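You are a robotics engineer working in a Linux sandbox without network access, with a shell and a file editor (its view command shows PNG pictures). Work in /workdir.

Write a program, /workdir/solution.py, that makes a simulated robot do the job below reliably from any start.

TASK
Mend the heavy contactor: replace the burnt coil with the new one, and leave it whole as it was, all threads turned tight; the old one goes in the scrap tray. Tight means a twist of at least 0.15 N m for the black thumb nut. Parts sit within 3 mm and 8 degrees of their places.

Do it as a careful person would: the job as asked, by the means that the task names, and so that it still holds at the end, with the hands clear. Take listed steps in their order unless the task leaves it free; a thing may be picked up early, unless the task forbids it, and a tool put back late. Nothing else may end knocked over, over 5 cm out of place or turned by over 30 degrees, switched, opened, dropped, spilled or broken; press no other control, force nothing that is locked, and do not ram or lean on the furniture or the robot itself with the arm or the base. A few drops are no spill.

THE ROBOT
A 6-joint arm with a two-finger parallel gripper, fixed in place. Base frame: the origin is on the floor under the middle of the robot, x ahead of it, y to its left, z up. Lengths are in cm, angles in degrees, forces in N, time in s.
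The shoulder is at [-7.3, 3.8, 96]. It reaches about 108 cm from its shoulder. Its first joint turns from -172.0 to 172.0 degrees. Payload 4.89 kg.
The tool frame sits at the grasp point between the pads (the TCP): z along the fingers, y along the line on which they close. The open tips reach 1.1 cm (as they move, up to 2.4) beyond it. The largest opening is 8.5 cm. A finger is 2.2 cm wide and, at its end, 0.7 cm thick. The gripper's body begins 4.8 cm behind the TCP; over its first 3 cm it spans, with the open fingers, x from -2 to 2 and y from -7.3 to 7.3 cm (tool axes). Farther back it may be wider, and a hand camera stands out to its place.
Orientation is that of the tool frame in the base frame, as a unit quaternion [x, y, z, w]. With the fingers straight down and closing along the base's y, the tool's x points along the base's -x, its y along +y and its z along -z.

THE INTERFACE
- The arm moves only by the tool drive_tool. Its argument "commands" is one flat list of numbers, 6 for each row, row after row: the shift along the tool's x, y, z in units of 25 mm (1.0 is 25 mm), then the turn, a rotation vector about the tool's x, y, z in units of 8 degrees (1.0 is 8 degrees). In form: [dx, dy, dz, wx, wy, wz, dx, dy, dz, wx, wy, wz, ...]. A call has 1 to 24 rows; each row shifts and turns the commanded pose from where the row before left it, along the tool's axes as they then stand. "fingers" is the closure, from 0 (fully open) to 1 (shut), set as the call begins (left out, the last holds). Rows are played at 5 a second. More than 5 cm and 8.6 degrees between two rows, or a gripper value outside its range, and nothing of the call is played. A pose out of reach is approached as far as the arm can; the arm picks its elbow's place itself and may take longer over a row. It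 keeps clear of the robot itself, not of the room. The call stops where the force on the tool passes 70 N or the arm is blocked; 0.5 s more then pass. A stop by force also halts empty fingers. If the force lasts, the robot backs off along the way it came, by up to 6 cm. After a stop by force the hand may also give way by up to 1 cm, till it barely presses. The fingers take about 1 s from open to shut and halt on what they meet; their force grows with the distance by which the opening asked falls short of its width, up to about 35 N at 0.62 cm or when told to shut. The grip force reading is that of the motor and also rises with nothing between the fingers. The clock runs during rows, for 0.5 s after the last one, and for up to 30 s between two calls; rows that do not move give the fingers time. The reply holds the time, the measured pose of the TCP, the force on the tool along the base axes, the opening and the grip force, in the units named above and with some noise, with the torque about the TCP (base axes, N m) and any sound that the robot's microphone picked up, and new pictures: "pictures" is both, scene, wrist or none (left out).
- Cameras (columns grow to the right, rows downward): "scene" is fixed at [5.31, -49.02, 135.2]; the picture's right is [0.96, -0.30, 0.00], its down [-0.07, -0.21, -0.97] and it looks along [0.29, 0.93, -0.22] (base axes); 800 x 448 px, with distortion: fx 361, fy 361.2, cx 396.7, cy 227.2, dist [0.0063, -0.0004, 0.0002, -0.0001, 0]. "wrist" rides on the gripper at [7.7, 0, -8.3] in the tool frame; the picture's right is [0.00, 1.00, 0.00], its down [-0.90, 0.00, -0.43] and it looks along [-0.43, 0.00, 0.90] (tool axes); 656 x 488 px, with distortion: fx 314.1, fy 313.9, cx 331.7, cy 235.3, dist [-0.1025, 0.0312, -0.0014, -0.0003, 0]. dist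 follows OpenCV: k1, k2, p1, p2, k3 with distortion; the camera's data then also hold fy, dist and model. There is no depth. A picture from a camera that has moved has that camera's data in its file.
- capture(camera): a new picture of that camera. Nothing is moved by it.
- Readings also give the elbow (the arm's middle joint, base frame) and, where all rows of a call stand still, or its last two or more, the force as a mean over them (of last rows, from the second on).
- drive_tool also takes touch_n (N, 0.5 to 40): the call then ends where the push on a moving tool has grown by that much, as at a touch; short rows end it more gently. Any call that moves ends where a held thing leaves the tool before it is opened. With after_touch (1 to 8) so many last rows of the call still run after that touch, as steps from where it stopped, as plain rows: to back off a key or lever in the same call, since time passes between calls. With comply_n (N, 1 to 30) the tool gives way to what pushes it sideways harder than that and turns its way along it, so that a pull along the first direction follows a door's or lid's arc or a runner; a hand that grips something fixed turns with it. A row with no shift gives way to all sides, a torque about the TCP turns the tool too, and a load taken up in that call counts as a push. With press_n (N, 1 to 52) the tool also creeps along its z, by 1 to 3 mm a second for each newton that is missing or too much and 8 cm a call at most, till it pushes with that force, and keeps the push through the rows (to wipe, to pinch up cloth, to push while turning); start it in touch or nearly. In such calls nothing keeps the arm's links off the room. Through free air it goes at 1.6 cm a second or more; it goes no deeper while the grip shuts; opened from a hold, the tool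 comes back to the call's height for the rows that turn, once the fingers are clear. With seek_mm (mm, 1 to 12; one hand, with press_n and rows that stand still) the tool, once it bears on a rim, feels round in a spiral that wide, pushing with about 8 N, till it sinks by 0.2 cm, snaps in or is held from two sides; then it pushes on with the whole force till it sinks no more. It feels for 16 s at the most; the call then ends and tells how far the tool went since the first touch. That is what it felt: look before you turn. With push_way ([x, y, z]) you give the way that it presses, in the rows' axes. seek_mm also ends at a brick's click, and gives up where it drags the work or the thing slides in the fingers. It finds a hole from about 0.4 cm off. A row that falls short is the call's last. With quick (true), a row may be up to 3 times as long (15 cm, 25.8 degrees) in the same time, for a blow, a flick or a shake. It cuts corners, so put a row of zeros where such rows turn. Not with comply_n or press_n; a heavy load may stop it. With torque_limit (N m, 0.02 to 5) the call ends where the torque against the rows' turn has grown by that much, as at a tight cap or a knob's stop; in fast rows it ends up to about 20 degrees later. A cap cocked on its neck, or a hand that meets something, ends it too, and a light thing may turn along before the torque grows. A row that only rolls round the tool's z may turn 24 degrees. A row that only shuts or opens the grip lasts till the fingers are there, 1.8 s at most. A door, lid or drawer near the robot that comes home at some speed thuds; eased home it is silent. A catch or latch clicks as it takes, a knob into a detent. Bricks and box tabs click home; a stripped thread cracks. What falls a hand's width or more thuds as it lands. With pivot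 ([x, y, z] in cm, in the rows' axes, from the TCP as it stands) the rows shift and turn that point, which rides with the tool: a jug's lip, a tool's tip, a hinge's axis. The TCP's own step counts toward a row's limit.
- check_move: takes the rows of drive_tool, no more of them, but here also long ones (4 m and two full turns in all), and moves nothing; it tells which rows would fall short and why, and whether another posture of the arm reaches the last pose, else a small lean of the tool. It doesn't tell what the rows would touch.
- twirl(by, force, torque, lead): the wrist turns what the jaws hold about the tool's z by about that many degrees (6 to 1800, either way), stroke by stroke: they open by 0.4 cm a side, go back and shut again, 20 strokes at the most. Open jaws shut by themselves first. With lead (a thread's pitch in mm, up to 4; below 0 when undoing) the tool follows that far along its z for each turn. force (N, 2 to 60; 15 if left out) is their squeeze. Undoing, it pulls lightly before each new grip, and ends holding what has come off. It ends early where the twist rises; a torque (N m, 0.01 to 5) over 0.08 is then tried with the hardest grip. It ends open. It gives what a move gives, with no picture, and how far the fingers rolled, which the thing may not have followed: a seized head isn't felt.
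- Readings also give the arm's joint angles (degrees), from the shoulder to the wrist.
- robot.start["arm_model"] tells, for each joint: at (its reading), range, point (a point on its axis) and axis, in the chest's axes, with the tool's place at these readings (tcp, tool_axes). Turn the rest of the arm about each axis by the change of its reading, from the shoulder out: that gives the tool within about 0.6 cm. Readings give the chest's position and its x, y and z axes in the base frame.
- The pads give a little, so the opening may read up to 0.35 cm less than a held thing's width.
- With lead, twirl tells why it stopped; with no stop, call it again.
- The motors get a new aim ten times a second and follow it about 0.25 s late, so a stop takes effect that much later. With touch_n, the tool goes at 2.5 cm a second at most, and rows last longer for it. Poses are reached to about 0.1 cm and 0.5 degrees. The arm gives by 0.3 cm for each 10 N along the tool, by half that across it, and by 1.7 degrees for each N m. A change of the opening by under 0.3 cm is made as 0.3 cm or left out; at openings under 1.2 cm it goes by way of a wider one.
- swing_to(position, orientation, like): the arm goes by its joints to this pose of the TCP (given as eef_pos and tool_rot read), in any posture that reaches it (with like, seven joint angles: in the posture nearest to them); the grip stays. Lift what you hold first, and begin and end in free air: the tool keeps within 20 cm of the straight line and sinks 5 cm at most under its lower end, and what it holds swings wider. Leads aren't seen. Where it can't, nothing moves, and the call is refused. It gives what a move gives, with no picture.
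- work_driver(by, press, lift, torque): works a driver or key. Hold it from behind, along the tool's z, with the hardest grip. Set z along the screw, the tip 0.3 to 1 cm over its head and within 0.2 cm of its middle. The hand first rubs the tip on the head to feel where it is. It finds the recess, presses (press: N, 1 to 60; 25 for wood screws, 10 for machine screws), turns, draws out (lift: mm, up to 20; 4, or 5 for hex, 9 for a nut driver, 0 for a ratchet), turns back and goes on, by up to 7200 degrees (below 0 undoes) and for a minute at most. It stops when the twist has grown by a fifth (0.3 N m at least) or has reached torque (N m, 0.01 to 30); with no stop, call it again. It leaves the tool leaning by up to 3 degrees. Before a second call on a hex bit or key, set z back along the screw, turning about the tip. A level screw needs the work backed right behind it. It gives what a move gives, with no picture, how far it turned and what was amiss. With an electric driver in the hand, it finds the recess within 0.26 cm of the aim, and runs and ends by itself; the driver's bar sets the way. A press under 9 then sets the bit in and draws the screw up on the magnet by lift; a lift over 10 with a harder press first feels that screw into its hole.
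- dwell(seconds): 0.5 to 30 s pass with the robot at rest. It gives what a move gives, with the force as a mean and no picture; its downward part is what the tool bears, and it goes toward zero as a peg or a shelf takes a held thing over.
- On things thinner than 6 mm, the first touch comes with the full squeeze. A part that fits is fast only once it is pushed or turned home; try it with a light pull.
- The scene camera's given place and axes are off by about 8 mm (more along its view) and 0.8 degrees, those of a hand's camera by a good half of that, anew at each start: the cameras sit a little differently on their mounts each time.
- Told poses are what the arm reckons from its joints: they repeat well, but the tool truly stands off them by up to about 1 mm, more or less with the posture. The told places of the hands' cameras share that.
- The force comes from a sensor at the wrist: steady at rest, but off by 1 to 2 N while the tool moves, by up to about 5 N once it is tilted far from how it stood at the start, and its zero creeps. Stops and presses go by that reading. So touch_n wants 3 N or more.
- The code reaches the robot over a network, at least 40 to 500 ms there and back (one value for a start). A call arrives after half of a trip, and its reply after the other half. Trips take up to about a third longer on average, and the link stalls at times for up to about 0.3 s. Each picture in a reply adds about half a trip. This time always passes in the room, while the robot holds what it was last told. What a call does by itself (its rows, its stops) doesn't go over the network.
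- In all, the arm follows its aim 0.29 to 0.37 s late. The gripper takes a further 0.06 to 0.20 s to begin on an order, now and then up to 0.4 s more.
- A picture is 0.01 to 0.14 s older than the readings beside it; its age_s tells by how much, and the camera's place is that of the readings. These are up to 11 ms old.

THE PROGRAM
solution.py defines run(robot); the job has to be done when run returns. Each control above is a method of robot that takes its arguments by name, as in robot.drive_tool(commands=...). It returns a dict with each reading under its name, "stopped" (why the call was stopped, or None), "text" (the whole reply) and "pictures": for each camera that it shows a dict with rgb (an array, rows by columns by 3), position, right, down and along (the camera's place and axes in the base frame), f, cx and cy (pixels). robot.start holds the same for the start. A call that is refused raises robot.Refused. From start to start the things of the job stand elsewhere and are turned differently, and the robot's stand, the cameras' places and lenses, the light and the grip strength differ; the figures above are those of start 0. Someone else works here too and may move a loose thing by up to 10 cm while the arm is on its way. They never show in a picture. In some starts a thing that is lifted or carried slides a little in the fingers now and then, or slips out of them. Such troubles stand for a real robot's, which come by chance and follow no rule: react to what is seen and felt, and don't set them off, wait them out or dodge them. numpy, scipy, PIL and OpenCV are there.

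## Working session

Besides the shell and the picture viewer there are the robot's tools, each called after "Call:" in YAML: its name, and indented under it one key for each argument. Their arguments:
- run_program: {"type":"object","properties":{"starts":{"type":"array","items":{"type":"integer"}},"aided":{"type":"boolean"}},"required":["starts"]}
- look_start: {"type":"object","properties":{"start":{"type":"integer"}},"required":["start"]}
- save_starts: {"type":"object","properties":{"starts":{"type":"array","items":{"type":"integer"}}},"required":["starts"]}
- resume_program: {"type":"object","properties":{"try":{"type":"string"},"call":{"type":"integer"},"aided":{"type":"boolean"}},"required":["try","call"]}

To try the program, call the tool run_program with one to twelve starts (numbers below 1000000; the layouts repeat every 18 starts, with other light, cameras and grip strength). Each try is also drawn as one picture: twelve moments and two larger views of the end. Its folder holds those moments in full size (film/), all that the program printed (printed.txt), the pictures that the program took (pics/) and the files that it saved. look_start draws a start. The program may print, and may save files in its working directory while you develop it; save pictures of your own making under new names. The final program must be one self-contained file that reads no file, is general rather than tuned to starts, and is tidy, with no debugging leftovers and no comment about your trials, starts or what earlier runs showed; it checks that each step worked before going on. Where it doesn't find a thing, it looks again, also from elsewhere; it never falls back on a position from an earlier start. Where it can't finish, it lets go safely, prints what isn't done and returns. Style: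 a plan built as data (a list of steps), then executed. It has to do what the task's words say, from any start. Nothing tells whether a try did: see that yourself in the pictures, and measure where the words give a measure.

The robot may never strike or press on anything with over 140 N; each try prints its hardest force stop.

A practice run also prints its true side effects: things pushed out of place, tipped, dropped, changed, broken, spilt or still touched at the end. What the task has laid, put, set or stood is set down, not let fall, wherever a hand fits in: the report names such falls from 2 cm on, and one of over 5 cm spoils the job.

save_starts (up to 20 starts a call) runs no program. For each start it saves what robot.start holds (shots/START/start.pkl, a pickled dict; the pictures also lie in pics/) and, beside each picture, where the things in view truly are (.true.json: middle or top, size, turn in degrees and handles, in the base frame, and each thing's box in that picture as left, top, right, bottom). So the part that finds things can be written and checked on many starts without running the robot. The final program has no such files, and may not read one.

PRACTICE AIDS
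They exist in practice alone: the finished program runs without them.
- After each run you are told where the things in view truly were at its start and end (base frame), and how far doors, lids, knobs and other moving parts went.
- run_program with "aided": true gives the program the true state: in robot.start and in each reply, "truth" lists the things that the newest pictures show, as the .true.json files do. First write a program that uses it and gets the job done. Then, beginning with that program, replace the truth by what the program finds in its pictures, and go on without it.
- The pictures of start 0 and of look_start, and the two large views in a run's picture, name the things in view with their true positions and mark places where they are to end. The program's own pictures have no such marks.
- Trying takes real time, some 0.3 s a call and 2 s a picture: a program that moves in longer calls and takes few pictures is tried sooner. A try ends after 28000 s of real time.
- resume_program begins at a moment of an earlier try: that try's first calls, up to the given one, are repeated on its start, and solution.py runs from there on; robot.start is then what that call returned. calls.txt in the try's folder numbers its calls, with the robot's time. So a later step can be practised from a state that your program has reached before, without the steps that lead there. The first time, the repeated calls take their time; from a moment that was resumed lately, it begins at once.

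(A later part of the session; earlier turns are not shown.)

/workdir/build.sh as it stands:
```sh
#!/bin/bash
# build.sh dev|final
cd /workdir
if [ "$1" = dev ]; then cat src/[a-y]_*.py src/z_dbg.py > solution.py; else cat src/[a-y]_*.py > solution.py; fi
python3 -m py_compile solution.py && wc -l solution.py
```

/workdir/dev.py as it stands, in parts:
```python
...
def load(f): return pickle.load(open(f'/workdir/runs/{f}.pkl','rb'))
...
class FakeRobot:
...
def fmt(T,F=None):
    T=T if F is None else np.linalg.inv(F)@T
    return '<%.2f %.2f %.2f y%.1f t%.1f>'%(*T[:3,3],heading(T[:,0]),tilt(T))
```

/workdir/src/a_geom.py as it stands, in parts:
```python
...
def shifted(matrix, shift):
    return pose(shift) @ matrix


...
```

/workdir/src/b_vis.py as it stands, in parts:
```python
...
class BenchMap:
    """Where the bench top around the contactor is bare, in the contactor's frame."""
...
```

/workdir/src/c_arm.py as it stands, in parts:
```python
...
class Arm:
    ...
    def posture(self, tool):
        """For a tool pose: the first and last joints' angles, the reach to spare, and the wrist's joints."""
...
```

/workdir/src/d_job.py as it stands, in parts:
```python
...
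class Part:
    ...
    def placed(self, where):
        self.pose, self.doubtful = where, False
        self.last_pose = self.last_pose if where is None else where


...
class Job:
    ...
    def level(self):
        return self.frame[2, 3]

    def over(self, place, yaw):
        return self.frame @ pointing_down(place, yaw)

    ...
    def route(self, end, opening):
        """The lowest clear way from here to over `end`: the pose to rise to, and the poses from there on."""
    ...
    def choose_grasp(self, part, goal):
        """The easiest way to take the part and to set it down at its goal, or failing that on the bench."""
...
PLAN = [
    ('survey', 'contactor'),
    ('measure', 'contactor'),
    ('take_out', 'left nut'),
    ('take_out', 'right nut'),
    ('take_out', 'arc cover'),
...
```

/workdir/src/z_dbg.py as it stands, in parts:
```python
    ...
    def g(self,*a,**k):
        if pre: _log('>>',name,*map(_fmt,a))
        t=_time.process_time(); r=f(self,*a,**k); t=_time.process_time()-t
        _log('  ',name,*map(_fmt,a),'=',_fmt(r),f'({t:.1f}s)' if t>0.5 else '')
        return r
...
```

```bash
cd /workdir && cat src/z_dbg.py dev.py; cat /tmp/bash_jobs.1000/4079b12d7425/stdout | tail -30
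```

```text
# ======== dev hooks ========
import pickle as _pk, time as _time, traceback as _tb, sys as _sys
_LOG=None; _JOB=[None]; _NV=[0]; _STEP=['']
def _log(*a):
    print(f"{_JOB[0].arm.reply.get('time',0):7.1f}" if _JOB[0] else '',*a,file=_LOG,flush=True)
def _fmt(x):
    j=_JOB[0]
    if isinstance(x,Part): return [n for n,p in j.parts.items() if p is x][0]
    if isinstance(x,Grasp): return f'Grasp({_fmt(x.tool)} w{x.width} o{x.opening:.1f} -> {_fmt(x.target)} {x.goal})'
    if isinstance(x,View): return f'v{x.n}'
    if isinstance(x,np.ndarray) and x.shape==(4,4):
        T=x if j.frame is None else np.linalg.inv(j.frame)@x
        return '<%.2f %.2f %.2f y%.1f t%.1f>'%(*T[:3,3],heading(T[:,0]),tilt(T))
    if isinstance(x,np.ndarray): return str(x.round(2)) if x.size<8 else f'arr{x.shape}'
    if isinstance(x,(list,tuple)): return '['+' '.join(_fmt(y) for y in x[:6])+']'
    if isinstance(x,(float,np.floating)): return f'{x:.2f}'
    return str(x)
def _trace(cls,name,pre=False):
    f=getattr(cls,name)
    def g(self,*a,**k):
        if pre: _log('>>',name,*map(_fmt,a))
        t=_time.process_time(); r=f(self,*a,**k); t=_time.process_time()-t
        _log('  ',name,*map(_fmt,a),'=',_fmt(r),f'({t:.1f}s)' if t>0.5 else '')
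        return r
    setattr(cls,name,g)
for _n in ('confirm','guesses','inspect','choose_grasp','pick','carry','set_down','has_arrived','unscrew'): _trace(Job,_n)
for _n in ('search','put_aside','survey','measure','take_out','scrap','fit','tighten'): _trace(Job,_n,True)
_fit_near=Job.fit_near
def _fn(self,part,guess,views,reach):
    r=_fit_near(self,part,guess,views,reach)
    if reach!=0.75: _log('     fit',_fmt(part),_fmt(views),_fmt(guess),'->',_fmt(r))
    return r
Job.fit_near=_fn
_feel=Job.feel_down
def _fd(self,target,fast):
    h=self.hold.copy(); r=_feel(self,target,fast)
    _log('     feel_down',r,'short %.2f'%((self.arm.tool@h)[2,3]-target[2,3]),'slide %.2f'%(self.hold-h)[2,3],'xy',_fmt(((self.arm.tool@h)-target)[:2,3]),'F',self.arm.reply['wrist_force'],'w',self.arm.opening)
    return r
Job.feel_down=_fd
_view=Arm.view
def _v(self):
    v=_view(self); j=_JOB[0]; v.n=_NV[0]; _NV[0]+=1
    pic=dict(v.lens); pic['rgb']=cv2.imencode('.png',np.asarray(pic['rgb']))[1]
    _pk.dump(dict(pic=pic,tool=v.tool,w=self.opening,mount=self.mount.copy(),truth=self.reply.get('truth'),frame=j.frame,poses={n:(p.pose,p.last_pose) for n,p in j.parts.items()},
                  load=_fmt(j.load) if j.load else None,hold=j.hold,time=self.reply['time']),open(f'v{v.n}.pkl','wb'))
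    return v
Arm.view=_v
_note=Arm.note
def _n2(self,reply):
    _note(self,reply); self.calls=getattr(self,'calls',-1)+1
    if _JOB[0] and reply['stopped'] and "row's line" not in reply['stopped']: _log('   ! call',self.calls,reply['stopped'][:140],_fmt(self.tool),'w',self.opening,'F',reply['wrist_force'])
    if _JOB[0] and 'strokes' in reply: _log('     twirl',reply['fingers rolled'],reply['strokes'],_fmt(self.tool),'w',self.opening,'F',reply['wrist_force'])
    snd=[(k,reply[k]) for k in reply if 'sound' in k or 'heard' in k]
    if _JOB[0] and snd: _log('   ! sound',snd)
Arm.note=_n2
_bring=Job.bring
def _br(self,name,goal):
    _log('   call',self.arm.calls); _pk.dump((self.frame,self.arm.mount,self.bench.__dict__,{n:(p.pose,p.last_pose) for n,p in self.parts.items()}),open(f'state{self.arm.calls}.pkl','wb'))
    return _bring(self,name,goal)
Job.bring=_br
_init=Job.__init__
def _ji(self,robot):
    _init(self,robot); _JOB[0]=self
Job.__init__=_ji
_run=run
def run(robot):
    global _LOG
    _LOG=open('log.txt','w'); _JOB[0]=None; _NV[0]=0
    try: _run(robot)
    except Exception: print(_tb.format_exc()[-900:]); _log(_tb.format_exc())
    j=_JOB[0]; _log('END frame',j.frame[:3,3].round(2),round(heading(j.frame[:,0]),2),'mount',j.arm.mount.round(2))
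import glob,pickle,sys,json,time
src=''.join(open(f).read() for f in sorted(glob.glob('/workdir/src/[a-y]_*.py')))
exec(compile(src,'core','exec'))
def load(f): return pickle.load(open(f'/workdir/runs/{f}.pkl','rb'))
def mkview(f,mount):
    d=load(f); T=pose(d['p']); T[:3,:3]=d['R']; v=View(d['pic'],T,d['w'],mount); v.truth=d.get('truth'); return v
def overlay(view,items,others=(),sc=3,half=None,centre=None,reach=2,gamma=0.7):
    im=np.asarray(view.lens['rgb'])[:,:,::-1]
    allp=np.vstack([view.project(apply(T,s.skin(9))) for s,T in items])
    c=(allp.max(0)+allp.min(0))/2 if centre is None else np.array(centre)
    half=np.ptp(allp,axis=0)/2+10 if half is None else np.array(half)
    o=c-half
    im=cv2.warpAffine(im,np.array([[sc,0,-sc*o[0]],[0,sc,-sc*o[1]]],float),tuple(int(x) for x in 2*half*sc),flags=cv2.INTER_CUBIC)
    im=(255*(im/255.)**gamma).astype(np.uint8).copy()
    for s,T in items:
        oth=[(a,b) for a,b in list(items)+list(others) if b is not T]
        idx,edge,inw,w=view.find_edges(s,T,oth,reach)
        p=view.project(apply(T,s.place[idx])); g=((p-edge)*inw).sum(1)
        for q,gg,ww in zip(p,g,w):
            col=(255,0,0) if ww<0.1 else (0,220,0) if abs(gg)<0.7 else (0,0,255)
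            cv2.circle(im,tuple(int(round(x*16)) for x in (q-o)*sc),20,col,-1,cv2.LINE_AA,4)
    return im
def tile(ims,cols,name='v.png'):
    h=max(i.shape[0] for i in ims); w=max(i.shape[1] for i in ims)
    ims=[np.pad(i,((0,h-i.shape[0]),(0,w-i.shape[1]),(0,0))) for i in ims]
    while len(ims)%cols: ims.append(np.zeros_like(ims[0]))
    cv2.imwrite('/workdir/'+name,np.vstack([np.hstack(ims[i:i+cols]) for i in range(0,len(ims),cols)]))
def lv(run,n,mount=None):
    d=load(f'{run}/v{n}'); d['pic']['rgb']=cv2.imdecode(d['pic']['rgb'],1)
    v=View(d['pic'],d['tool'],d['w'],d['mount'] if mount is None else mount); v.d=d; v.n=n; v.truth=d['truth']; return v
class FakeRobot:
    Refused=RuntimeError
    def __init__(s,i=0): s.start=pickle.load(open(f'/workdir/shots/{i}/start.pkl','rb'))
def job_at(run,n):
    """job state as it was when view n was taken"""
    import os
    j=Job(FakeRobot()); v=lv(run,n); j.frame=v.d['frame']; j.arm.mount=v.mount; j.arm.aim=j.arm.tool=v.tool; j.arm.opening=v.d['w']
    for k,(p,l) in v.d['poses'].items(): j.parts[k].pose,j.parts[k].last_pose=p,l
    st=glob.glob(f'/workdir/runs/{run}/state*.pkl')
    if st: j.bench=BenchMap.__new__(BenchMap); j.bench.__dict__.update(pickle.load(open(st[0],'rb'))[2])
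    return j
def fmt(T,F=None):
    T=T if F is None else np.linalg.inv(F)@T
    return '<%.2f %.2f %.2f y%.1f t%.1f>'%(*T[:3,3],heading(T[:,0]),tilt(T))
1226 solution.py
((74.01819960451199), 74.018199604512, (26.13064655570404), array([[  8.11      ,  56.04      , 129.331374  ],
       [  5.35820337,  46.43182713, 129.331374  ]])) 81.70555857281859 13.403912000000002 9.994467 24.201374
007_start1 32.2 [(3, [-0.2, 0.4], (0.0), -1, (0.65)), (3, [-0.2, -0.1], (0.0), -1, (0.81))]
007_start10 33.1 [(3, [-0.0, -0.0], (0.0), 0, (0.7)), (3, [0.1, -0.0], (0.0), 0, (0.86))]
007_start11 32.1 [(3, [0.0, 0.1], (0.0), 0, (0.66)), (3, [-0.0, -0.0], (0.0), 0, (0.8))]
007_start14 31.8 [(3, [0.0, 0.0], (0.0), 0, (0.71)), (3, [0.0, 0.0], (0.0), 0, (0.91))]
007_start2 33.6 [(3, [0.0, 0.0], (0.0), 0, (0.62)), (3, [-0.0, 0.1], (0.0), 0, (0.82))]
007_start3 30.9 [(3, [0.1, 0.0], (0.0), 0, (0.58)), (3, [-0.0, 0.2], (0.0), 1, (0.79))]
007_start7 32.9 [(3, [-0.3, 0.1], (0.0), -1, (0.65)), (3, [-0.1, -0.2], (0.0), -1, (0.86))]
007_start9 32.9 [(3, [-0.3, 0.1], (0.0), -1, (0.57)), (3, [-0.1, -0.1], (0.0), -1, (0.75))]
008_start18 33.3 [(3, [0.2, 0.2], (0.0), 1, (0.61)), (3, [0.0, -0.0], (0.0), 1, (0.83))]
008_start23 31.9 [(3, [0.3, 0.1], (0.0), 0, (0.65)), (3, [0.2, 0.2], (0.0), 0, (0.81))]
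008_start24 30.4 [(3, [-0.1, -0.1], (0.0), 0, (0.57)), (3, [-0.0, 0.0], (0.0), 0, (0.8))]
008_start26 28.2 [(3, [-0.2, -0.0], (0.0), 0, (0.66)), (3, [-0.2, -0.1], (0.0), 0, (0.85))]
008_start29 29.8 [(3, [-0.1, 0.2], (0.0), 1, (0.57)), (3, [0.1, 0.0], (0.0), 1, (0.79))]
008_start30 29.3 [(3, [-0.3, -0.1], (0.0), -1, (0.68)), (3, [-0.1, -0.3], (0.0), -1, (0.84))]
008_start31 30.0 [(3, [-0.0, 0.0], (0.0), 0, (0.61)), (3, [0.0, 0.0], (0.0), 0, (0.84))]
008_start33 31.0 [(3, [-0.1, -0.0], (0.0), -1, (0.66)), (3, [-0.1, -0.2], (0.0), -1, (0.81))]
008_start35 31.9 [(3, [0.1, -0.1], (0.0), 0, (0.61)), (3, [0.1, 0.1], (0.0), 0, (0.76))]
008_start38 31.8 [(3, [-0.3, 0.1], (0.0), -1, (0.64)), (3, [-0.2, -0.2], (0.0), -1, (0.82))]
008_start43 34.2 [(3, [-0.5, 0.2], (0.0), -1, (0.59)), (3, [-0.2, -0.2], (0.0), -1, (0.84))]
008_start47 34.3 [(3, [0.0, -0.1], (0.0), 0, (0.67)), (3, [-0.2, -0.1], (0.0), 0, (0.86))]
```

```bash
cd /workdir && sed -n 272,296p src/d_job.py; ./build.sh dev; ls runs; cat t8.py | head -50
```

```text
        radius = np.linalg.norm((spots[:, :3, 3] - self.arm.shoulder)[:, :2], axis=1)
        cost = (1.5 * np.maximum(0, 3 - to_things) ** 2 + 0.15 * np.maximum(0, (9 if part.round else 6) - to_rim) ** 2
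                + 0.15 * np.linalg.norm(spots[:, :3, 3] - self.frame[:3, 3], axis=1) + 0.5 * np.maximum(0, radius - self.arm.stretch)
                + 1.5 * (np.abs(spots[:, :3, 0] @ self.frame[:3, 0]) < 0.5))
        for index in np.argsort(cost):
            if to_things[index] > 1.0 and to_rim[index] > 1.0:
                hands = [spots[index] @ pointing_down((tip_reach(part.size[1]) + 0.3) * Z, turn) for turn in (0, 180)]
                if min(self.strain(hand) + self.crowding([hand], part.size[1] + 1.6, [part]) for hand in hands) < 1:
                    yield spots[index]

    def parking_spots(self, part):
        """Free spots for the part that leave room for the larger parts still to be taken out."""
        things = self.things(part)
        for other in sorted(self.parts.values(), key=lambda p: -p.size[0] * p.size[1]):
            if other is part:
                break
            if other.shape is not COIL and other.pose is not None and self.is_seated(other, other.pose):
                things += [(other.shape, spot) for spot in itertools.islice(self.free_spots(other, things), 1)]
        return list(itertools.islice(self.free_spots(part, things), 3)) or list(itertools.islice(self.free_spots(part, self.things(part)), 3))

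    def targets(self, part, goal):
        if goal == 'seat':
            places = [shifted(self.seat(part), (NUT_START if part.shape is NUT else 0) * Z)]
        elif goal == 'tray':
            places = [self.tray.pose @ pose(0.4 * Z, turn) for turn in (0, 90, heading(part.pose[:, 0]) - heading(self.tray.pose[:, 0]))]
1226 solution.py
002_start16
003_start16
004_start16
005_start16
006_start16
007_start1
007_start10
007_start11
007_start14
007_start2
007_start3
007_start7
007_start9
008_start18
008_start23
008_start24
008_start26
008_start29
008_start30
008_start31
008_start33
008_start35
008_start38
008_start43
008_start47
009_start16
from dev import *
cals=pickle.load(open('cals.pkl','rb'))
a=Arm(FakeRobot()); print(a.posture(a.tool),a.stretch,a.side_offset,a.wrist_length,a.tool_length)
ims=[]
for r,(T,m) in list(cals.items())[:20]:
    t0=time.time()
    j=Job(FakeRobot()); j.frame=T; j.arm.mount=m
    V=[mkview(f[5:-4],m) for f in sorted(glob.glob(f'runs/{r}/cal*.pkl'))]+[mkview(r+'/survey',m)]
    for n,p in j.parts.items():
        if p.seat and n!='new coil': p.placed(j.seat(p))
    j.bench=BenchMap(T,V,j.things()); j.bench.to_rim+=4; out=[]
    tr={t['name']:t for v in V for t in v.truth}
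    for n in ('scrap tray','new coil'):
        g=j.guesses(j.parts[n],V[:1]+V[-3:],T[:3,3],60,3)
        if g: j.parts[n].placed(g[0]); out.append((len(g),(g[0][:2,3]-(tr[n].get('centre') or tr[n]['top'])[:2]).round(1).tolist(),round(g[0][2,3]-74,1),round(wrap(heading(g[0][:,0])-tr[n]['yaw'],180)),round(agreement(j.parts[n].shape,g[0],V,j.things(j.parts[n]))[0],2)))
        else: out.append(None)
    print(r,round(time.time()-t0,1),out,flush=True)
    pickle.dump((T,m,BenchMap(T,V,j.things()).__dict__,{n:p.pose for n,p in j.parts.items()}),open(f'runs/{r}/world.pkl','wb'))
```

View /workdir/start0/pics/000_scene.png

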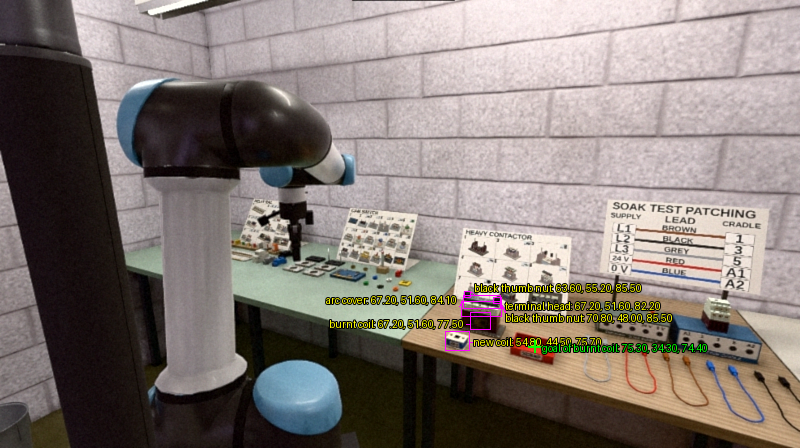

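```bash
cd /workdir && cat > t9.py <<'EOF'
from dev import *
def world(r):
    T,m,b,poses=pickle.load(open(f'runs/{r}/world.pkl','rb'))
    j=Job(FakeRobot()); j.frame=T; j.arm.mount=m
    j.bench=BenchMap.__new__(BenchMap); j.bench.__dict__.update(b)
    for n,p in poses.items(): j.parts[n].placed(p)
    j.arm.aim=j.over((0,0,20),90); j.arm.opening=8.5
    return j
if __name__=='__main__':
  for r in sys.argv[1:]:
    j=world(r); print(r, 'tray',fmt(j.tray.pose,j.frame),'coil',fmt(j.parts['new coil'].pose,j.frame))
    for act,name in PLAN:
        goal={'take_out':'bench','scrap':'tray','fit':'seat'}.get(act)
        if not goal: continue
        p=j.parts[name]; t0=time.time()
        try: g=j.choose_grasp(p,goal)
        except Unfinished as e: print(name,e); break
        t1=time.time()
        first,path=j.route(shifted(g.tool,5.5*Z),g.opening); t2=time.time()
        j.arm.aim=g.tool; j.load=p; j.hold=np.linalg.inv(g.tool)@p.pose; j.grip_width=g.width; p.placed(None)
        first,path=j.route(g.target@np.linalg.inv(j.hold),g.width); t3=time.time()
        print(f'{act:8} {name:15}',fmt(g.tool,j.frame),'o%.1f'%g.opening,'->',fmt(g.target,j.frame),g.goal,'h%.1f n%d'%(first[2,3]-j.level(),len(path)),'t %.1f %.1f %.1f'%(t1-t0,t2-t1,t3-t2), 'j6 %.0f'%j.arm.posture(g.tool)[1])
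        j.arm.aim=shifted(g.target@np.linalg.inv(j.hold),6*Z); j.load=None; p.placed(g.target); j.arm.opening=g.width+.8
EOF
timeout 550 python3 t9.py 007_start1 007_start2 007_start3
```

```text
007_start1 tray <18.07 -6.47 0.00 y-180.0 t0.0> coil <2.10 12.98 0.00 y166.0 t0.0>
take_out left nut        <-5.10 0.00 13.44 y-180.0 t180.0> o4.0 -> <-12.00 -3.00 0.00 y0.0 t0.0> bench h15.9 n3 t 1.0 0.0 0.1 j6 96
take_out right nut       <5.10 -0.00 13.44 y-180.0 t180.0> o4.0 -> <9.00 -8.00 0.00 y0.0 t0.0> bench h15.9 n3 t 0.8 0.0 0.1 j6 89
take_out arc cover       <-0.00 0.00 12.00 y180.0 t180.0> o4.6 -> <18.00 3.00 0.00 y0.0 t0.0> bench h16.5 n7 t 0.3 0.0 0.4 j6 92
take_out terminal head   <-0.00 0.00 9.22 y180.0 t180.0> o7.2 -> <-1.00 -11.00 0.00 y0.0 t0.0> bench h15.7 n4 t 0.3 0.0 0.7 j6 92
take_out magnet carrier  <-0.00 0.00 8.04 y180.0 t180.0> o5.6 -> <-14.00 -9.00 0.00 y0.0 t0.0> bench h16.5 n6 t 0.2 0.0 1.3 j6 92
take_out left spring     <-2.00 0.00 7.28 y-180.0 t180.0> o3.1 -> <-12.00 2.00 0.00 y0.0 t0.0> bench h16.8 n4 t 0.4 0.0 0.6 j6 94
take_out right spring    <2.00 0.00 7.28 y-180.0 t180.0> o3.1 -> <8.00 -12.00 0.00 y0.0 t0.0> bench h11.8 n5 t 0.4 0.0 0.3 j6 91
scrap    burnt coil      <-0.00 0.00 4.35 y180.0 t180.0> o6.2 -> <18.07 -6.47 0.40 y0.0 t0.0> tray h15.9 n7 t 0.1 0.0 2.4 j6 92
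fit      new coil        <2.41 12.90 2.64 y166.0 t164.0> o6.2 -> <5.00 10.00 0.00 y180.0 t0.0> bench h4.1 n3 t 0.2 0.3 0.0 j6 101
fit      right spring    <8.00 -12.00 2.68 y-180.0 t180.0> o3.1 -> <2.00 0.00 4.60 y0.0 t0.0> seat h11.8 n5 t 0.1 0.0 0.3 j6 86
fit      left spring     <-12.00 2.00 2.68 y-180.0 t180.0> o3.1 -> <-2.00 0.00 4.60 y0.0 t0.0> seat h16.8 n4 t 0.1 0.0 0.6 j6 100
fit      magnet carrier  <-14.00 -9.00 2.64 y180.0 t180.0> o5.6 -> <-0.00 0.00 5.40 y0.0 t0.0> seat h16.5 n6 t 0.0 0.0 1.4 j6 104
fit      terminal head   <-1.00 -11.00 2.22 y180.0 t180.0> o7.2 -> <-0.00 0.00 7.00 y0.0 t0.0> seat h15.7 n4 t 0.0 0.0 0.8 j6 94
fit      arc cover       <18.00 3.00 2.60 y180.0 t180.0> o4.6 -> <-0.00 0.00 9.40 y0.0 t0.0> seat h16.5 n7 t 0.0 0.0 0.4 j6 80
fit      right nut       <9.00 -8.00 2.64 y-180.0 t180.0> o4.0 -> <5.10 -0.00 11.40 y0.0 t0.0> seat h16.5 n3 t 0.1 0.0 0.1 j6 85
fit      left nut        <-12.00 -3.00 2.64 y-180.0 t180.0> o4.0 -> <-5.10 0.00 11.40 y0.0 t0.0> seat h16.5 n3 t 0.1 0.0 0.1 j6 101
007_start2 tray <18.04 -6.50 0.00 y-180.0 t0.0> coil <10.92 8.89 0.00 y100.1 t0.0>
take_out left nut        <-5.10 0.00 13.44 y-180.0 t180.0> o4.0 -> <-12.00 0.00 0.00 y0.0 t0.0> bench h15.9 n3 t 0.9 0.0 0.1 j6 99
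take_out right nut       <5.10 -0.00 13.44 y-180.0 t180.0> o4.0 -> <18.00 3.00 0.00 y0.0 t0.0> bench h15.9 n5 t 0.9 0.0 0.1 j6 90
take_out arc cover       <0.00 0.00 12.00 y-180.0 t180.0> o4.6 -> <-3.00 9.00 0.00 y0.0 t0.0> bench h16.5 n4 t 0.3 0.0 0.3 j6 95
take_out terminal head   <0.00 0.00 9.22 y-180.0 t180.0> o7.2 -> <0.00 -11.00 0.00 y0.0 t0.0> bench h15.7 n4 t 0.2 0.0 0.7 j6 95
take_out magnet carrier  <0.00 0.00 8.04 y-180.0 t180.0> o5.6 -> <-13.00 -10.00 0.00 y0.0 t0.0> bench h16.5 n6 t 0.2 0.0 1.4 j6 95
take_out left spring     <-2.00 0.00 7.28 y-180.0 t180.0> o3.1 -> <-12.00 -4.00 0.00 y0.0 t0.0> bench h16.8 n4 t 0.5 0.0 0.5 j6 96
take_out right spring    <2.00 -0.00 7.28 y-180.0 t180.0> o3.1 -> <-12.00 5.00 0.00 y45.0 t0.0> bench h12.8 n6 t 0.4 0.0 0.5 j6 93
scrap    burnt coil      <0.00 0.00 4.35 y-180.0 t180.0> o6.2 -> <18.04 -6.50 0.40 y0.0 t0.0> tray h15.9 n7 t 0.1 0.0 2.3 j6 95
fit      new coil        <10.92 8.89 2.55 y100.1 t180.0> o6.2 -> <0.00 0.00 1.80 y180.0 t0.0> seat h15.9 n10 t 0.0 0.0 3.1 j6 166
fit      right spring    <-12.00 5.00 2.68 y-0.0 t180.0> o3.1 -> <2.00 -0.00 4.60 y45.0 t0.0> seat h12.8 n5 t 0.1 0.0 0.5 j6 -77
fit      left spring     <-12.00 -4.00 2.68 y-0.0 t180.0> o3.1 -> <-2.00 0.00 4.60 y0.0 t0.0> seat h16.8 n4 t 0.1 0.0 0.6 j6 -75
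fit      magnet carrier  <-13.00 -10.00 2.64 y0.0 t180.0> o5.6 -> <0.00 0.00 5.40 y0.0 t0.0> seat h16.5 n6 t 0.0 0.0 1.5 j6 -73
fit      terminal head   <0.00 -11.00 2.22 y0.0 t180.0> o7.2 -> <0.00 0.00 7.00 y0.0 t0.0> seat h15.7 n4 t 0.0 0.0 0.8 j6 -85
fit      arc cover       <-3.00 9.00 2.60 y0.0 t180.0> o4.6 -> <0.00 0.00 9.40 y0.0 t0.0> seat h16.5 n4 t 0.0 0.0 0.4 j6 -84
fit      right nut       <18.00 3.00 2.64 y-0.0 t180.0> o4.0 -> <5.10 -0.00 11.40 y0.0 t0.0> seat h16.5 n5 t 0.1 0.0 0.1 j6 -100
fit      left nut        <-12.00 0.00 2.64 y-180.0 t180.0> o4.0 -> <-5.10 0.00 11.40 y0.0 t0.0> seat h16.5 n3 t 0.2 0.0 0.1 j6 104
007_start3 tray <18.00 -6.51 0.00 y179.9 t0.0> coil <8.82 10.46 0.00 y69.3 t0.0>
take_out left nut        <-5.10 0.00 13.44 y-180.0 t180.0> o4.0 -> <-12.00 0.00 0.00 y-0.0 t0.0> bench h15.9 n3 t 1.0 0.0 0.1 j6 62
take_out right nut       <5.10 0.00 13.44 y135.0 t180.0> o4.0 -> <13.00 3.00 0.00 y-0.0 t0.0> bench h15.9 n3 t 0.9 0.0 0.1 j6 100
take_out arc cover       <-0.00 0.00 12.00 y180.0 t180.0> o4.6 -> <-5.00 9.00 0.00 y-0.0 t0.0> bench h16.5 n4 t 0.5 0.0 0.3 j6 58
take_out terminal head   <-0.00 0.00 9.22 y180.0 t180.0> o7.2 -> <-0.00 -11.00 0.00 y-0.0 t0.0> bench h15.7 n4 t 0.4 0.0 0.9 j6 58
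take_out magnet carrier  <-0.00 0.00 8.04 y180.0 t180.0> o5.6 -> <-13.00 -10.00 0.00 y-0.0 t0.0> bench h16.5 n6 t 0.2 0.0 1.6 j6 58
take_out left spring     <-2.00 0.00 7.28 y-180.0 t180.0> o3.1 -> <-13.00 5.00 0.00 y45.0 t0.0> bench h15.8 n6 t 0.6 0.0 0.7 j6 60
take_out right spring    <2.00 0.00 7.28 y-180.0 t180.0> o3.1 -> <9.00 -8.00 0.00 y-0.0 t0.0> bench h12.8 n4 t 0.5 0.0 0.4 j6 57
scrap    burnt coil      <-0.00 0.00 4.35 y180.0 t180.0> o6.2 -> <18.00 -6.51 0.40 y-0.1 t0.0> tray h15.9 n7 t 0.1 0.0 2.7 j6 58
fit      new coil        <8.82 10.46 2.55 y69.3 t180.0> o6.2 -> <-0.00 0.00 1.80 y180.0 t0.0> seat h10.9 n14 t 0.1 0.0 2.0 j6 168
fit      right spring    <9.00 -8.00 2.68 y-180.0 t180.0> o3.1 -> <2.00 0.00 4.60 y-0.0 t0.0> seat h12.8 n4 t 0.1 0.0 0.4 j6 49
fit      left spring     <-13.00 5.00 2.68 y-0.0 t180.0> o3.1 -> <-2.00 0.00 4.60 y45.0 t0.0> seat h15.8 n5 t 0.1 0.0 0.6 j6 -111
fit      magnet carrier  <-13.00 -10.00 2.64 y-0.0 t180.0> o5.6 -> <-0.00 0.00 5.40 y-0.0 t0.0> seat h16.5 n6 t 0.0 0.0 1.5 j6 -116
fit      terminal head   <-0.00 -11.00 2.22 y-0.0 t180.0> o7.2 -> <-0.00 0.00 7.00 y-0.0 t0.0> seat h15.7 n4 t 0.0 0.0 0.8 j6 -127
fit      arc cover       <-5.00 9.00 2.60 y-0.0 t180.0> o4.6 -> <-0.00 0.00 9.40 y-0.0 t0.0> seat h16.5 n4 t 0.0 0.0 0.4 j6 -115
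fit      right nut       <13.00 3.00 2.64 y-0.0 t180.0> o4.0 -> <5.10 0.00 11.40 y-0.0 t0.0> seat h16.5 n3 t 0.1 0.0 0.1 j6 -128
fit      left nut        <-12.00 0.00 2.64 y-180.0 t180.0> o4.0 -> <-5.10 0.00 11.40 y-0.0 t0.0> seat h16.5 n3 t 0.2 0.0 0.1 j6 67
```

Call:
run_program:
  starts: [16,2,3,9]
  aided: true

```text
start 16: the program ran to its end; ended at 1223 s after 219 calls; force stops 0; side effects: none; picture: runs/010_start16/film.png
truly, at the start (base frame, cm): new coil middle [78.2, 12.7, 75.7], turned 90.0 degrees; terminal head middle [67.2, 9.2, 82.2], turned -45.0 degrees; arc cover middle [67.2, 9.2, 84.1], turned -45.0 degrees; black thumb nut middle [63.6, 12.8, 85.5], turned -45.0 degrees; black thumb nut middle [70.8, 5.6, 85.5], turned -45.0 degrees; burnt coil middle [67.2, 9.2, 77.5], turned -45.0 degrees; scrap tray top [75.3, -8.1, 74.4], turned 135.0 degrees; contactor leaflet middle [90.8, 26.7, 87.3], turned -39.0 degrees; scrap tray middle [75.3, -8.1, 75.3], turned -45.0 degrees
truly, at the end (base frame, cm): new coil middle [67.2, 9.2, 77.5], turned 135.0 degrees; terminal head middle [67.2, 9.2, 82.2], turned -45.0 degrees; arc cover middle [67.2, 9.2, 84.1], turned -45.0 degrees; black thumb nut middle [63.6, 12.8, 85.5], turned 142.0 degrees; black thumb nut middle [70.8, 5.6, 85.5], turned 139.0 degrees; burnt coil middle [75.2, -8.1, 76.1], turned -45.0 degrees; scrap tray top [75.3, -8.1, 74.4], turned 135.0 degrees; scrap tray middle [75.3, -8.1, 75.3], turned -45.0 degrees; contactor leaflet middle [90.8, 26.7, 87.3], turned -39.0 degrees; grey plug middle [96.1, -8.1, 74.6], turned -45.0 degrees; grey lead middle [88.7, -18.9, 74.3]
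The coil is replaced and the contactor is whole and tight again.

start 2: the program ran to its end; ended at 1210 s after 198 calls; force stops 0; side effects: none; picture: runs/010_start2/film.png
truly, at the start (base frame, cm): new coil middle [82.9, 8.1, 75.7], turned -170.0 degrees; terminal head middle [74.0, 19.0, 82.2], turned -90.0 degrees; arc cover middle [74.0, 19.0, 84.1], turned -90.0 degrees; black thumb nut middle [74.0, 24.1, 85.5], turned -90.0 degrees; black thumb nut middle [74.0, 13.9, 85.5], turned -90.0 degrees; burnt coil middle [74.0, 19.0, 77.5], turned -90.0 degrees; scrap tray top [67.5, 1.0, 74.4], turned 90.0 degrees; scrap tray middle [67.5, 1.0, 75.3], turned -90.0 degrees
truly, at the end (base frame, cm): new coil middle [74.0, 19.0, 77.5], turned -90.0 degrees; terminal head middle [73.9, 19.0, 82.2], turned -90.0 degrees; arc cover middle [74.0, 19.0, 84.1], turned -90.0 degrees; black thumb nut middle [74.0, 24.1, 85.5], turned 95.0 degrees; black thumb nut middle [74.0, 13.9, 85.5], turned 96.0 degrees; burnt coil middle [67.6, 0.9, 76.1], turned -90.0 degrees; scrap tray top [67.5, 1.0, 74.4], turned 90.0 degrees; scrap tray middle [67.5, 1.0, 75.3], turned -90.0 degrees; contactor leaflet middle [103.5, 13.3, 87.3], turned -79.0 degrees; grey plug middle [82.2, -13.7, 74.6], turned -90.0 degrees; grey lead middle [69.4, -16.1, 74.3]
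The coil is replaced and the contactor is whole and tight again.

start 3: the program ran to its end; ended at 1289 s after 197 calls; force stops 0; side effects: none; picture: runs/010_start3/film.png
truly, at the start (base frame, cm): new coil middle [87.9, 31.5, 75.7], turned 24.0 degrees; terminal head middle [74.2, 30.4, 82.2], turned -45.0 degrees; arc cover middle [74.2, 30.4, 84.1], turned -45.0 degrees; black thumb nut middle [70.6, 34.0, 85.5], turned -45.0 degrees; black thumb nut middle [77.9, 26.8, 85.5], turned -45.0 degrees; burnt coil middle [74.2, 30.4, 77.5], turned -45.0 degrees; scrap tray top [82.4, 13.1, 74.4], turned 135.0 degrees; switch cam middle [56.4, 70.6, 74.6], turned -45.0 degrees
truly, at the end (base frame, cm): new coil middle [74.3, 30.4, 77.5], turned -45.0 degrees; terminal head middle [74.3, 30.3, 82.2], turned -45.0 degrees; arc cover middle [74.3, 30.3, 84.1], turned -45.0 degrees; black thumb nut middle [70.6, 34.0, 85.5], turned 137.0 degrees; black thumb nut middle [77.9, 26.8, 85.5], turned 134.0 degrees; burnt coil middle [82.4, 13.1, 76.1], turned -45.0 degrees; scrap tray top [82.4, 13.1, 74.4], turned 135.0 degrees; scrap tray middle [82.4, 13.1, 75.3], turned -45.0 degrees; contactor leaflet middle [102.6, 42.7, 87.3], turned -53.0 degrees; grey plug middle [103.2, 13.1, 74.6], turned -45.0 degrees; grey lead middle [95.8, 2.3, 74.3]
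The coil is replaced and the contactor is whole and tight again.

start 9: the program ran to its end; ended at 1237 s after 205 calls; force stops 0; side effects: none; picture: runs/010_start9/film.png
truly, at the start (base frame, cm): new coil middle [80.2, -19.1, 75.7], turned 117.0 degrees; terminal head middle [69.0, -16.0, 82.2], turned -90.0 degrees; arc cover middle [69.0, -16.0, 84.1], turned -90.0 degrees; black thumb nut middle [69.0, -10.9, 85.5], turned -90.0 degrees; black thumb nut middle [69.0, -21.1, 85.5], turned -90.0 degrees; burnt coil middle [69.0, -16.0, 77.5], turned -90.0 degrees; scrap tray top [62.5, -34.0, 74.4], turned 90.0 degrees; scrap tray middle [62.5, -34.0, 75.3], turned -90.0 degrees
truly, at the end (base frame, cm): new coil middle [69.0, -16.0, 77.5], turned 90.0 degrees; terminal head middle [69.0, -15.9, 82.2], turned -90.0 degrees; arc cover middle [69.0, -16.0, 84.1], turned -90.0 degrees; black thumb nut middle [69.0, -10.9, 85.5], turned 91.0 degrees; black thumb nut middle [69.0, -21.1, 85.5], turned 89.0 degrees; burnt coil middle [62.5, -33.9, 76.1], turned -90.0 degrees; scrap tray top [62.5, -34.0, 74.4], turned 90.0 degrees; scrap tray middle [62.5, -34.0, 75.3], turned -90.0 degrees; contactor leaflet middle [101.5, -19.9, 87.3], turned -78.0 degrees; grey plug middle [77.2, -48.7, 74.6], turned -90.0 degrees; grey lead middle [64.4, -51.1, 74.3]
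The coil is replaced and the contactor is whole and tight again.
```

```bash
cd /workdir && cut -c1-200 runs/010_start16/log.txt | head -150
```

```text
    0.0 >> survey contactor
    3.6    survey contactor = None (1.2s)
    3.6 >> measure contactor
   47.8    guesses scrap tray [v1 v2 v3 v4] [67.18  9.16 73.95] 60 3 = [<17.99 -6.47 0.00 y-180.0 t0.0> <17.98 -6.15 0.00 y180.0 t0.0> <16.98 -7.45 0.00 y90.1 t0.0>] (19.5s)
   79.3      fit scrap tray [v9 v10] <17.99 -6.47 0.00 y-180.0 t0.0> -> [<17.95 -6.47 0.00 y-180.0 t0.0> 0.56]
   79.3    inspect scrap tray [<17.99 -6.47 0.00 y-180.0 t0.0> <17.98 -6.15 0.00 y180.0 t0.0> <16.98 -7.45 0.00 y90.1 t0.0>] = True 
   79.3    guesses new coil [v1 v2 v3 v4] [67.18  9.16 73.95] 60 3 = [<5.35 10.27 0.00 y134.7 t0.0> <6.19 10.24 0.00 y-135.0 t0.0> <6.19 10.24 0.00 y45.0 t0.0>] (17.8s)
  107.3      fit new coil [v11 v12] <5.35 10.27 0.00 y134.7 t0.0> -> [<5.34 10.25 0.00 y134.7 t0.0> 0.98]
  107.3    inspect new coil [<5.35 10.27 0.00 y134.7 t0.0> <6.19 10.24 0.00 y-135.0 t0.0> <6.19 10.24 0.00 y45.0 t0.0>] = True (0.5s)
  107.3    measure contactor = None (43.6s)
  107.3 >> take_out left nut
  107.3    call 20
  107.3    has_arrived left nut bench = False 
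  107.3    choose_grasp left nut bench = Grasp(<-5.10 0.00 13.44 y180.0 t180.0> w2.4 o4.0 -> <-12.00 0.00 0.00 y0.0 t0.0> bench) (1.0s)
  116.5      fit left nut [v13] <-5.10 0.00 10.80 y0.0 t0.0> -> [<-5.07 0.01 10.80 y0.0 t0.0> 0.64]
  116.5    confirm left nut v13 <-5.10 0.00 10.80 y0.0 t0.0> 1.50 = True 
  120.5      fit left nut [v14] <-5.07 0.01 10.80 y0.0 t0.0> -> [<-5.09 0.02 10.80 y0.0 t0.0> 0.62]
  120.5    confirm left nut v14 <-5.07 0.01 10.80 y0.0 t0.0> 0.30 0.40 = True 
  189.5      twirl -920.0 6 <-5.13 -0.05 13.94 y20.0 t179.6> w 3.55 F [-0.2, -0.2, 0.0]
  265.8      twirl -900.0 6 <-5.12 -0.00 14.26 y20.0 t179.8> w 3.55 F [0.3, -0.1, 0.3]
  297.5    ! call 27 it has come off its thread and is still held <-5.11 -0.01 14.93 y19.5 t179.6> w 2.4 F [-0.1, -0.4, 0.0]
  297.5      twirl -360.0 3 <-5.11 -0.01 14.93 y19.5 t179.6> w 2.4 F [-0.1, -0.4, 0.0]
  299.6    unscrew = True 
  299.6    pick left nut Grasp(<-5.10 0.00 13.44 y180.0 t180.0> w2.4 o4.0 -> <-12.00 0.00 0.00 y0.0 t0.0> bench) = True (0.5s)
  307.1    carry <-12.00 0.00 0.00 y0.0 t0.0> = True 
  312.8      feel_down False short 0.36 slide 0.00 xy [ 0.02 -0.01] F [0.0, -0.3, 0.8] w 2.4
  313.8    set_down <-12.00 0.00 0.00 y0.0 t0.0> bench = False 
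  313.8 >> put_aside
  319.1    carry <-0.00 -9.00 0.00 y0.0 t0.0> = True (1.3s)
  324.3      feel_down False short 0.50 slide 0.00 xy [ 0.05 -0.07] F [-0.2, -0.9, 0.5] w 2.4
  325.3    set_down <-0.00 -9.00 0.00 y0.0 t0.0> bench = False 
  327.4    carry <-2.00 -10.00 0.00 y0.0 t0.0> = True 
  330.9      feel_down False short 0.37 slide 0.00 xy [ 0.07 -0.05] F [0.1, -0.1, 0.5] w 2.4
  331.9    set_down <-2.00 -10.00 0.00 y0.0 t0.0> bench = False 
  334.4    carry <6.00 -10.00 0.00 y0.0 t0.0> = True 
  337.9      feel_down False short 0.35 slide 0.00 xy [ 0.1  -0.01] F [0.3, 0.0, 0.7] w 2.4
  338.9    set_down <6.00 -10.00 0.00 y0.0 t0.0> bench = False 
  342.1    put_aside = None (2.2s)
  342.1 >> search left nut
  353.4    guesses left nut [v19 v20] [64.43 -2.19 74.74] 14 3 = [<6.20 -9.59 0.00 y45.1 t0.0> <1.09 -2.42 9.35 y45.2 t4.3> <2.10 -2.39 9.26 y45.1 t2.7>] (3.4s)
  366.0      fit left nut [v21 v22] <6.20 -9.59 0.00 y45.1 t0.0> -> [<6.18 -9.60 0.00 y45.1 t0.0> 0.73]
  366.0    inspect left nut [<6.20 -9.59 0.00 y45.1 t0.0> <1.09 -2.42 9.35 y45.2 t4.3> <2.10 -2.39 9.26 y45.1 t2.7>] = True 
  366.0    search left nut = True (3.9s)
  366.0    has_arrived left nut bench = True 
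  366.0    take_out left nut = None (7.8s)
  366.0 >> take_out right nut
  366.0    call 61
  366.0    has_arrived right nut bench = False 
  366.0    choose_grasp right nut bench = Grasp(<5.10 0.00 13.44 y180.0 t180.0> w2.4 o4.0 -> <-12.00 0.00 0.00 y0.0 t0.0> bench) (1.0s)
  369.6      fit right nut [v23] <5.10 0.00 10.80 y0.0 t0.0> -> [<5.11 0.01 10.80 y0.0 t0.0> 0.75]
  369.6    confirm right nut v23 <5.10 0.00 10.80 y0.0 t0.0> 1.50 = True 
  373.2      fit right nut [v24] <5.11 0.01 10.80 y0.0 t0.0> -> [<5.12 -0.00 10.80 y0.0 t0.0> 0.61]
  373.2    confirm right nut v24 <5.11 0.01 10.80 y0.0 t0.0> 0.30 0.40 = True 
  441.6      twirl -910.0 6 <5.11 -0.01 13.90 y9.2 t179.3> w 3.55 F [0.2, 0.0, 0.2]
  516.2      twirl -900.0 6 <5.13 0.02 14.05 y9.7 t179.8> w 3.55 F [0.1, -0.1, 0.2]
  547.7    ! call 67 it has come off its thread and is still held <5.01 0.00 14.68 y9.4 t179.6> w 2.4 F [0.2, 0.2, 0.2]
  547.7      twirl -360.0 3 <5.01 0.00 14.68 y9.4 t179.6> w 2.4 F [0.2, 0.2, 0.2]
  549.8    unscrew = True 
  549.8    pick right nut Grasp(<5.10 0.00 13.44 y180.0 t180.0> w2.4 o4.0 -> <-12.00 0.00 0.00 y0.0 t0.0> bench) = True 
  557.1    carry <-12.00 0.00 0.00 y0.0 t0.0> = True 
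  562.2      feel_down True short 0.15 slide 0.00 xy [-0.02 -0.08] F [0.3, 0.3, 0.9] w 2.4
  562.2    set_down <-12.00 0.00 0.00 y0.0 t0.0> bench = True 
  565.4      fit right nut [v25] <-11.96 -0.07 0.00 y0.4 t0.3> -> [<-12.07 -0.10 0.00 y0.4 t0.3> 0.63]
  565.4    confirm right nut v25 <-11.96 -0.07 0.00 y0.4 t0.3> 0.60 = True 
  565.4    has_arrived right nut bench = True 
  565.4    take_out right nut = None (1.6s)
  565.4 >> take_out arc cover
  565.4    call 76
  565.4    has_arrived arc cover bench = False 
  565.4    choose_grasp arc cover bench = Grasp(<0.00 0.00 12.00 y-180.0 t180.0> w3.0 o4.6 -> <-8.00 9.00 0.00 y0.0 t0.0> bench) 
  569.8      fit arc cover [v26] <0.00 0.00 9.40 y0.0 t0.0> -> [<0.04 0.00 9.40 y0.2 t0.0> 0.92]
  569.8    confirm arc cover v26 <0.00 0.00 9.40 y0.0 t0.0> 1.50 = True 
  573.6      fit arc cover [v27] <0.04 0.00 9.40 y0.2 t0.0> -> [<0.04 -0.02 9.40 y-0.1 t0.0> 0.91]
  573.6    confirm arc cover v27 <0.04 0.00 9.40 y0.2 t0.0> 0.30 0.40 = True 
  575.3    pick arc cover Grasp(<0.00 0.00 12.00 y-180.0 t180.0> w3.0 o4.6 -> <-8.00 9.00 0.00 y0.0 t0.0> bench) = True (0.5s)
  578.8    carry <-8.00 9.00 0.00 y0.0 t0.0> = True 
  584.2      feel_down True short 0.02 slide 0.00 xy [ 0.01 -0.02] F [0.0, 0.2, 1.5] w 3.01
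  584.2    set_down <-8.00 9.00 0.00 y0.0 t0.0> bench = True 
  587.2      fit arc cover [v28] <-7.98 8.99 0.00 y-0.1 t0.1> -> [<-8.04 9.03 0.00 y-0.4 t0.1> 0.92]
  587.2    confirm arc cover v28 <-7.98 8.99 0.00 y-0.1 t0.1> 0.60 = True 
  587.2    has_arrived arc cover bench = True 
  587.2    take_out arc cover = None (1.6s)
  587.2 >> take_out terminal head
  587.2    call 86
  587.2    has_arrived terminal head bench = False 
  587.2    choose_grasp terminal head bench = Grasp(<0.00 0.00 9.22 y-180.0 t180.0> w5.6 o7.2 -> <-4.00 -11.00 0.00 y0.0 t0.0> bench) 
  591.8      fit terminal head [v29] <0.00 0.00 7.00 y0.0 t0.0> -> [<0.02 0.02 7.00 y0.0 t0.0> 0.97]
  591.8    confirm terminal head v29 <0.00 0.00 7.00 y0.0 t0.0> 1.50 = True 
  595.6      fit terminal head [v30] <0.02 0.02 7.00 y0.0 t0.0> -> [<0.00 0.02 7.00 y0.0 t0.0> 0.89]
  595.6    confirm terminal head v30 <0.02 0.02 7.00 y0.0 t0.0> 0.30 0.40 = True 
  597.3    pick terminal head Grasp(<0.00 0.00 9.22 y-180.0 t180.0> w5.6 o7.2 -> <-4.00 -11.00 0.00 y0.0 t0.0> bench) = True (0.5s)
  601.2    carry <-4.00 -11.00 0.00 y0.0 t0.0> = True (0.8s)
  606.4      feel_down True short 0.09 slide 0.00 xy [ 0.08 -0.05] F [0.1, -0.1, -1.0] w 5.6
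  606.4    set_down <-4.00 -11.00 0.00 y0.0 t0.0> bench = True 
  609.9      fit terminal head [v31] <-3.90 -10.98 0.00 y-0.1 t0.1> -> [<-3.92 -10.97 0.00 y0.0 t0.1> 0.98]
  609.9    confirm terminal head v31 <-3.90 -10.98 0.00 y-0.1 t0.1> 0.60 = True 
  609.9    has_arrived terminal head bench = True 
  609.9    take_out terminal head = None (1.7s)
  609.9 >> take_out magnet carrier
  609.9    call 96
  609.9    has_arrived magnet carrier bench = False 
  609.9    choose_grasp magnet carrier bench = Grasp(<0.00 0.00 8.04 y-180.0 t180.0> w4.0 o5.6 -> <16.00 4.00 0.00 y0.0 t0.0> bench) 
  614.3      fit magnet carrier [v32] <0.00 0.00 5.40 y0.0 t0.0> -> [<0.02 0.02 5.40 y-0.0 t0.0> 0.78]
  614.3    confirm magnet carrier v32 <0.00 0.00 5.40 y0.0 t0.0> 1.50 = True 
  618.4      fit magnet carrier [v33] <0.02 0.02 5.40 y-0.0 t0.0> -> [<0.02 0.03 5.40 y-0.0 t0.0> 0.84]
  618.4    confirm magnet carrier v33 <0.02 0.02 5.40 y-0.0 t0.0> 0.30 0.40 = True 
  620.7    pick magnet carrier Grasp(<0.00 0.00 8.04 y-180.0 t180.0> w4.0 o5.6 -> <16.00 4.00 0.00 y0.0 t0.0> bench) = True (0.5s)
  625.7    carry <16.00 4.00 0.00 y0.0 t0.0> = True (1.3s)
  631.1      feel_down True short 0.02 slide 0.00 xy [ 0.09 -0.  ] F [-0.3, 0.4, 0.9] w 3.97
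  631.1    set_down <16.00 4.00 0.00 y0.0 t0.0> bench = True 
  634.1      fit magnet carrier [v34] <16.06 4.06 0.00 y0.0 t0.2> -> [<16.07 4.04 0.00 y0.0 t0.2> 0.96]
  634.1    confirm magnet carrier v34 <16.06 4.06 0.00 y0.0 t0.2> 0.60 = True 
  634.1    has_arrived magnet carrier bench = True 
  634.1    take_out magnet carrier = None (2.2s)
  634.1 >> take_out left spring
  634.1    call 106
  634.1    has_arrived left spring bench = False 
  634.1    choose_grasp left spring bench = Grasp(<-2.00 0.00 7.28 y180.0 t180.0> w1.5 o3.1 -> <-12.00 -5.00 0.00 y0.0 t0.0> bench) 
  639.2      fit left spring [v35] <-2.00 0.00 4.60 y0.0 t0.0> -> [<-1.96 0.00 4.60 y0.0 t0.0> 0.95]
  639.2    confirm left spring v35 <-2.00 0.00 4.60 y0.0 t0.0> 1.50 = True 
  643.2      fit left spring [v36] <-1.96 0.00 4.60 y0.0 t0.0> -> [<-1.92 0.02 4.60 y0.0 t0.0> 0.84]
  643.2    confirm left spring v36 <-1.96 0.00 4.60 y0.0 t0.0> 0.30 0.40 = True 
  644.9    pick left spring Grasp(<-2.00 0.00 7.28 y180.0 t180.0> w1.5 o3.1 -> <-12.00 -5.00 0.00 y0.0 t0.0> bench) = True 
  648.8    carry <-12.00 -5.00 0.00 y0.0 t0.0> = True (0.5s)
  654.0      feel_down True short 0.03 slide 0.00 xy [ 0.   -0.06] F [0.0, -0.3, 1.2] w 1.47
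  654.0    set_down <-12.00 -5.00 0.00 y0.0 t0.0> bench = True 
  657.2      fit left spring [v37] <-11.95 -5.04 0.00 y0.0 t0.2> -> [<-11.97 -5.05 0.00 y0.0 t0.2> 0.89]
  657.2    confirm left spring v37 <-11.95 -5.04 0.00 y0.0 t0.2> 0.60 = True 
  657.2    has_arrived left spring bench = True 
  657.2    take_out left spring = None (1.6s)
  657.2 >> take_out right spring
  657.2    call 116
  657.2    has_arrived right spring bench = False 
  657.2    choose_grasp right spring bench = Grasp(<2.00 0.00 7.28 y180.0 t180.0> w1.5 o3.1 -> <14.00 10.00 0.00 y0.0 t0.0> bench) 
  661.9      fit right spring [v38] <2.00 0.00 4.60 y0.0 t0.0> -> [<2.05 0.02 4.60 y0.0 t0.0> 0.95]
  661.9    confirm right spring v38 <2.00 0.00 4.60 y0.0 t0.0> 1.50 = True 
  665.8      fit right spring [v39] <2.05 0.02 4.60 y0.0 t0.0> -> [<2.04 0.01 4.60 y0.0 t0.0> 0.76]
  665.8    confirm right spring v39 <2.05 0.02 4.60 y0.0 t0.0> 0.30 0.40 = True 
  667.5    pick right spring Grasp(<2.00 0.00 7.28 y180.0 t180.0> w1.5 o3.1 -> <14.00 10.00 0.00 y0.0 t0.0> bench) = True 
  671.3    carry <14.00 10.00 0.00 y0.0 t0.0> = True 
  676.5      feel_down True short 0.06 slide 0.00 xy [-0.03  0.01] F [0.4, 0.1, 1.1] w 1.47
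  676.5    set_down <14.00 10.00 0.00 y0.0 t0.0> bench = True 
  679.4      fit right spring [v40] <13.97 9.99 0.00 y0.0 t0.1> -> [<13.96 9.97 0.00 y0.0 t0.1> 0.94]
  679.4    confirm right spring v40 <13.97 9.99 0.00 y0.0 t0.1> 0.60 = True 
  679.4    has_arrived right spring bench = True 
  679.4    take_out right spring = None (1.4s)
  679.4 >> scrap burnt coil
  679.4    call 126
  679.4    has_arrived burnt coil tray = False 
  679.4    choose_grasp burnt coil tray = Grasp(<0.00 0.00 4.35 y-180.0 t180.0> w4.6 o6.2 -> <17.95 -6.47 0.40 y0.0 t0.0> tray) 
```

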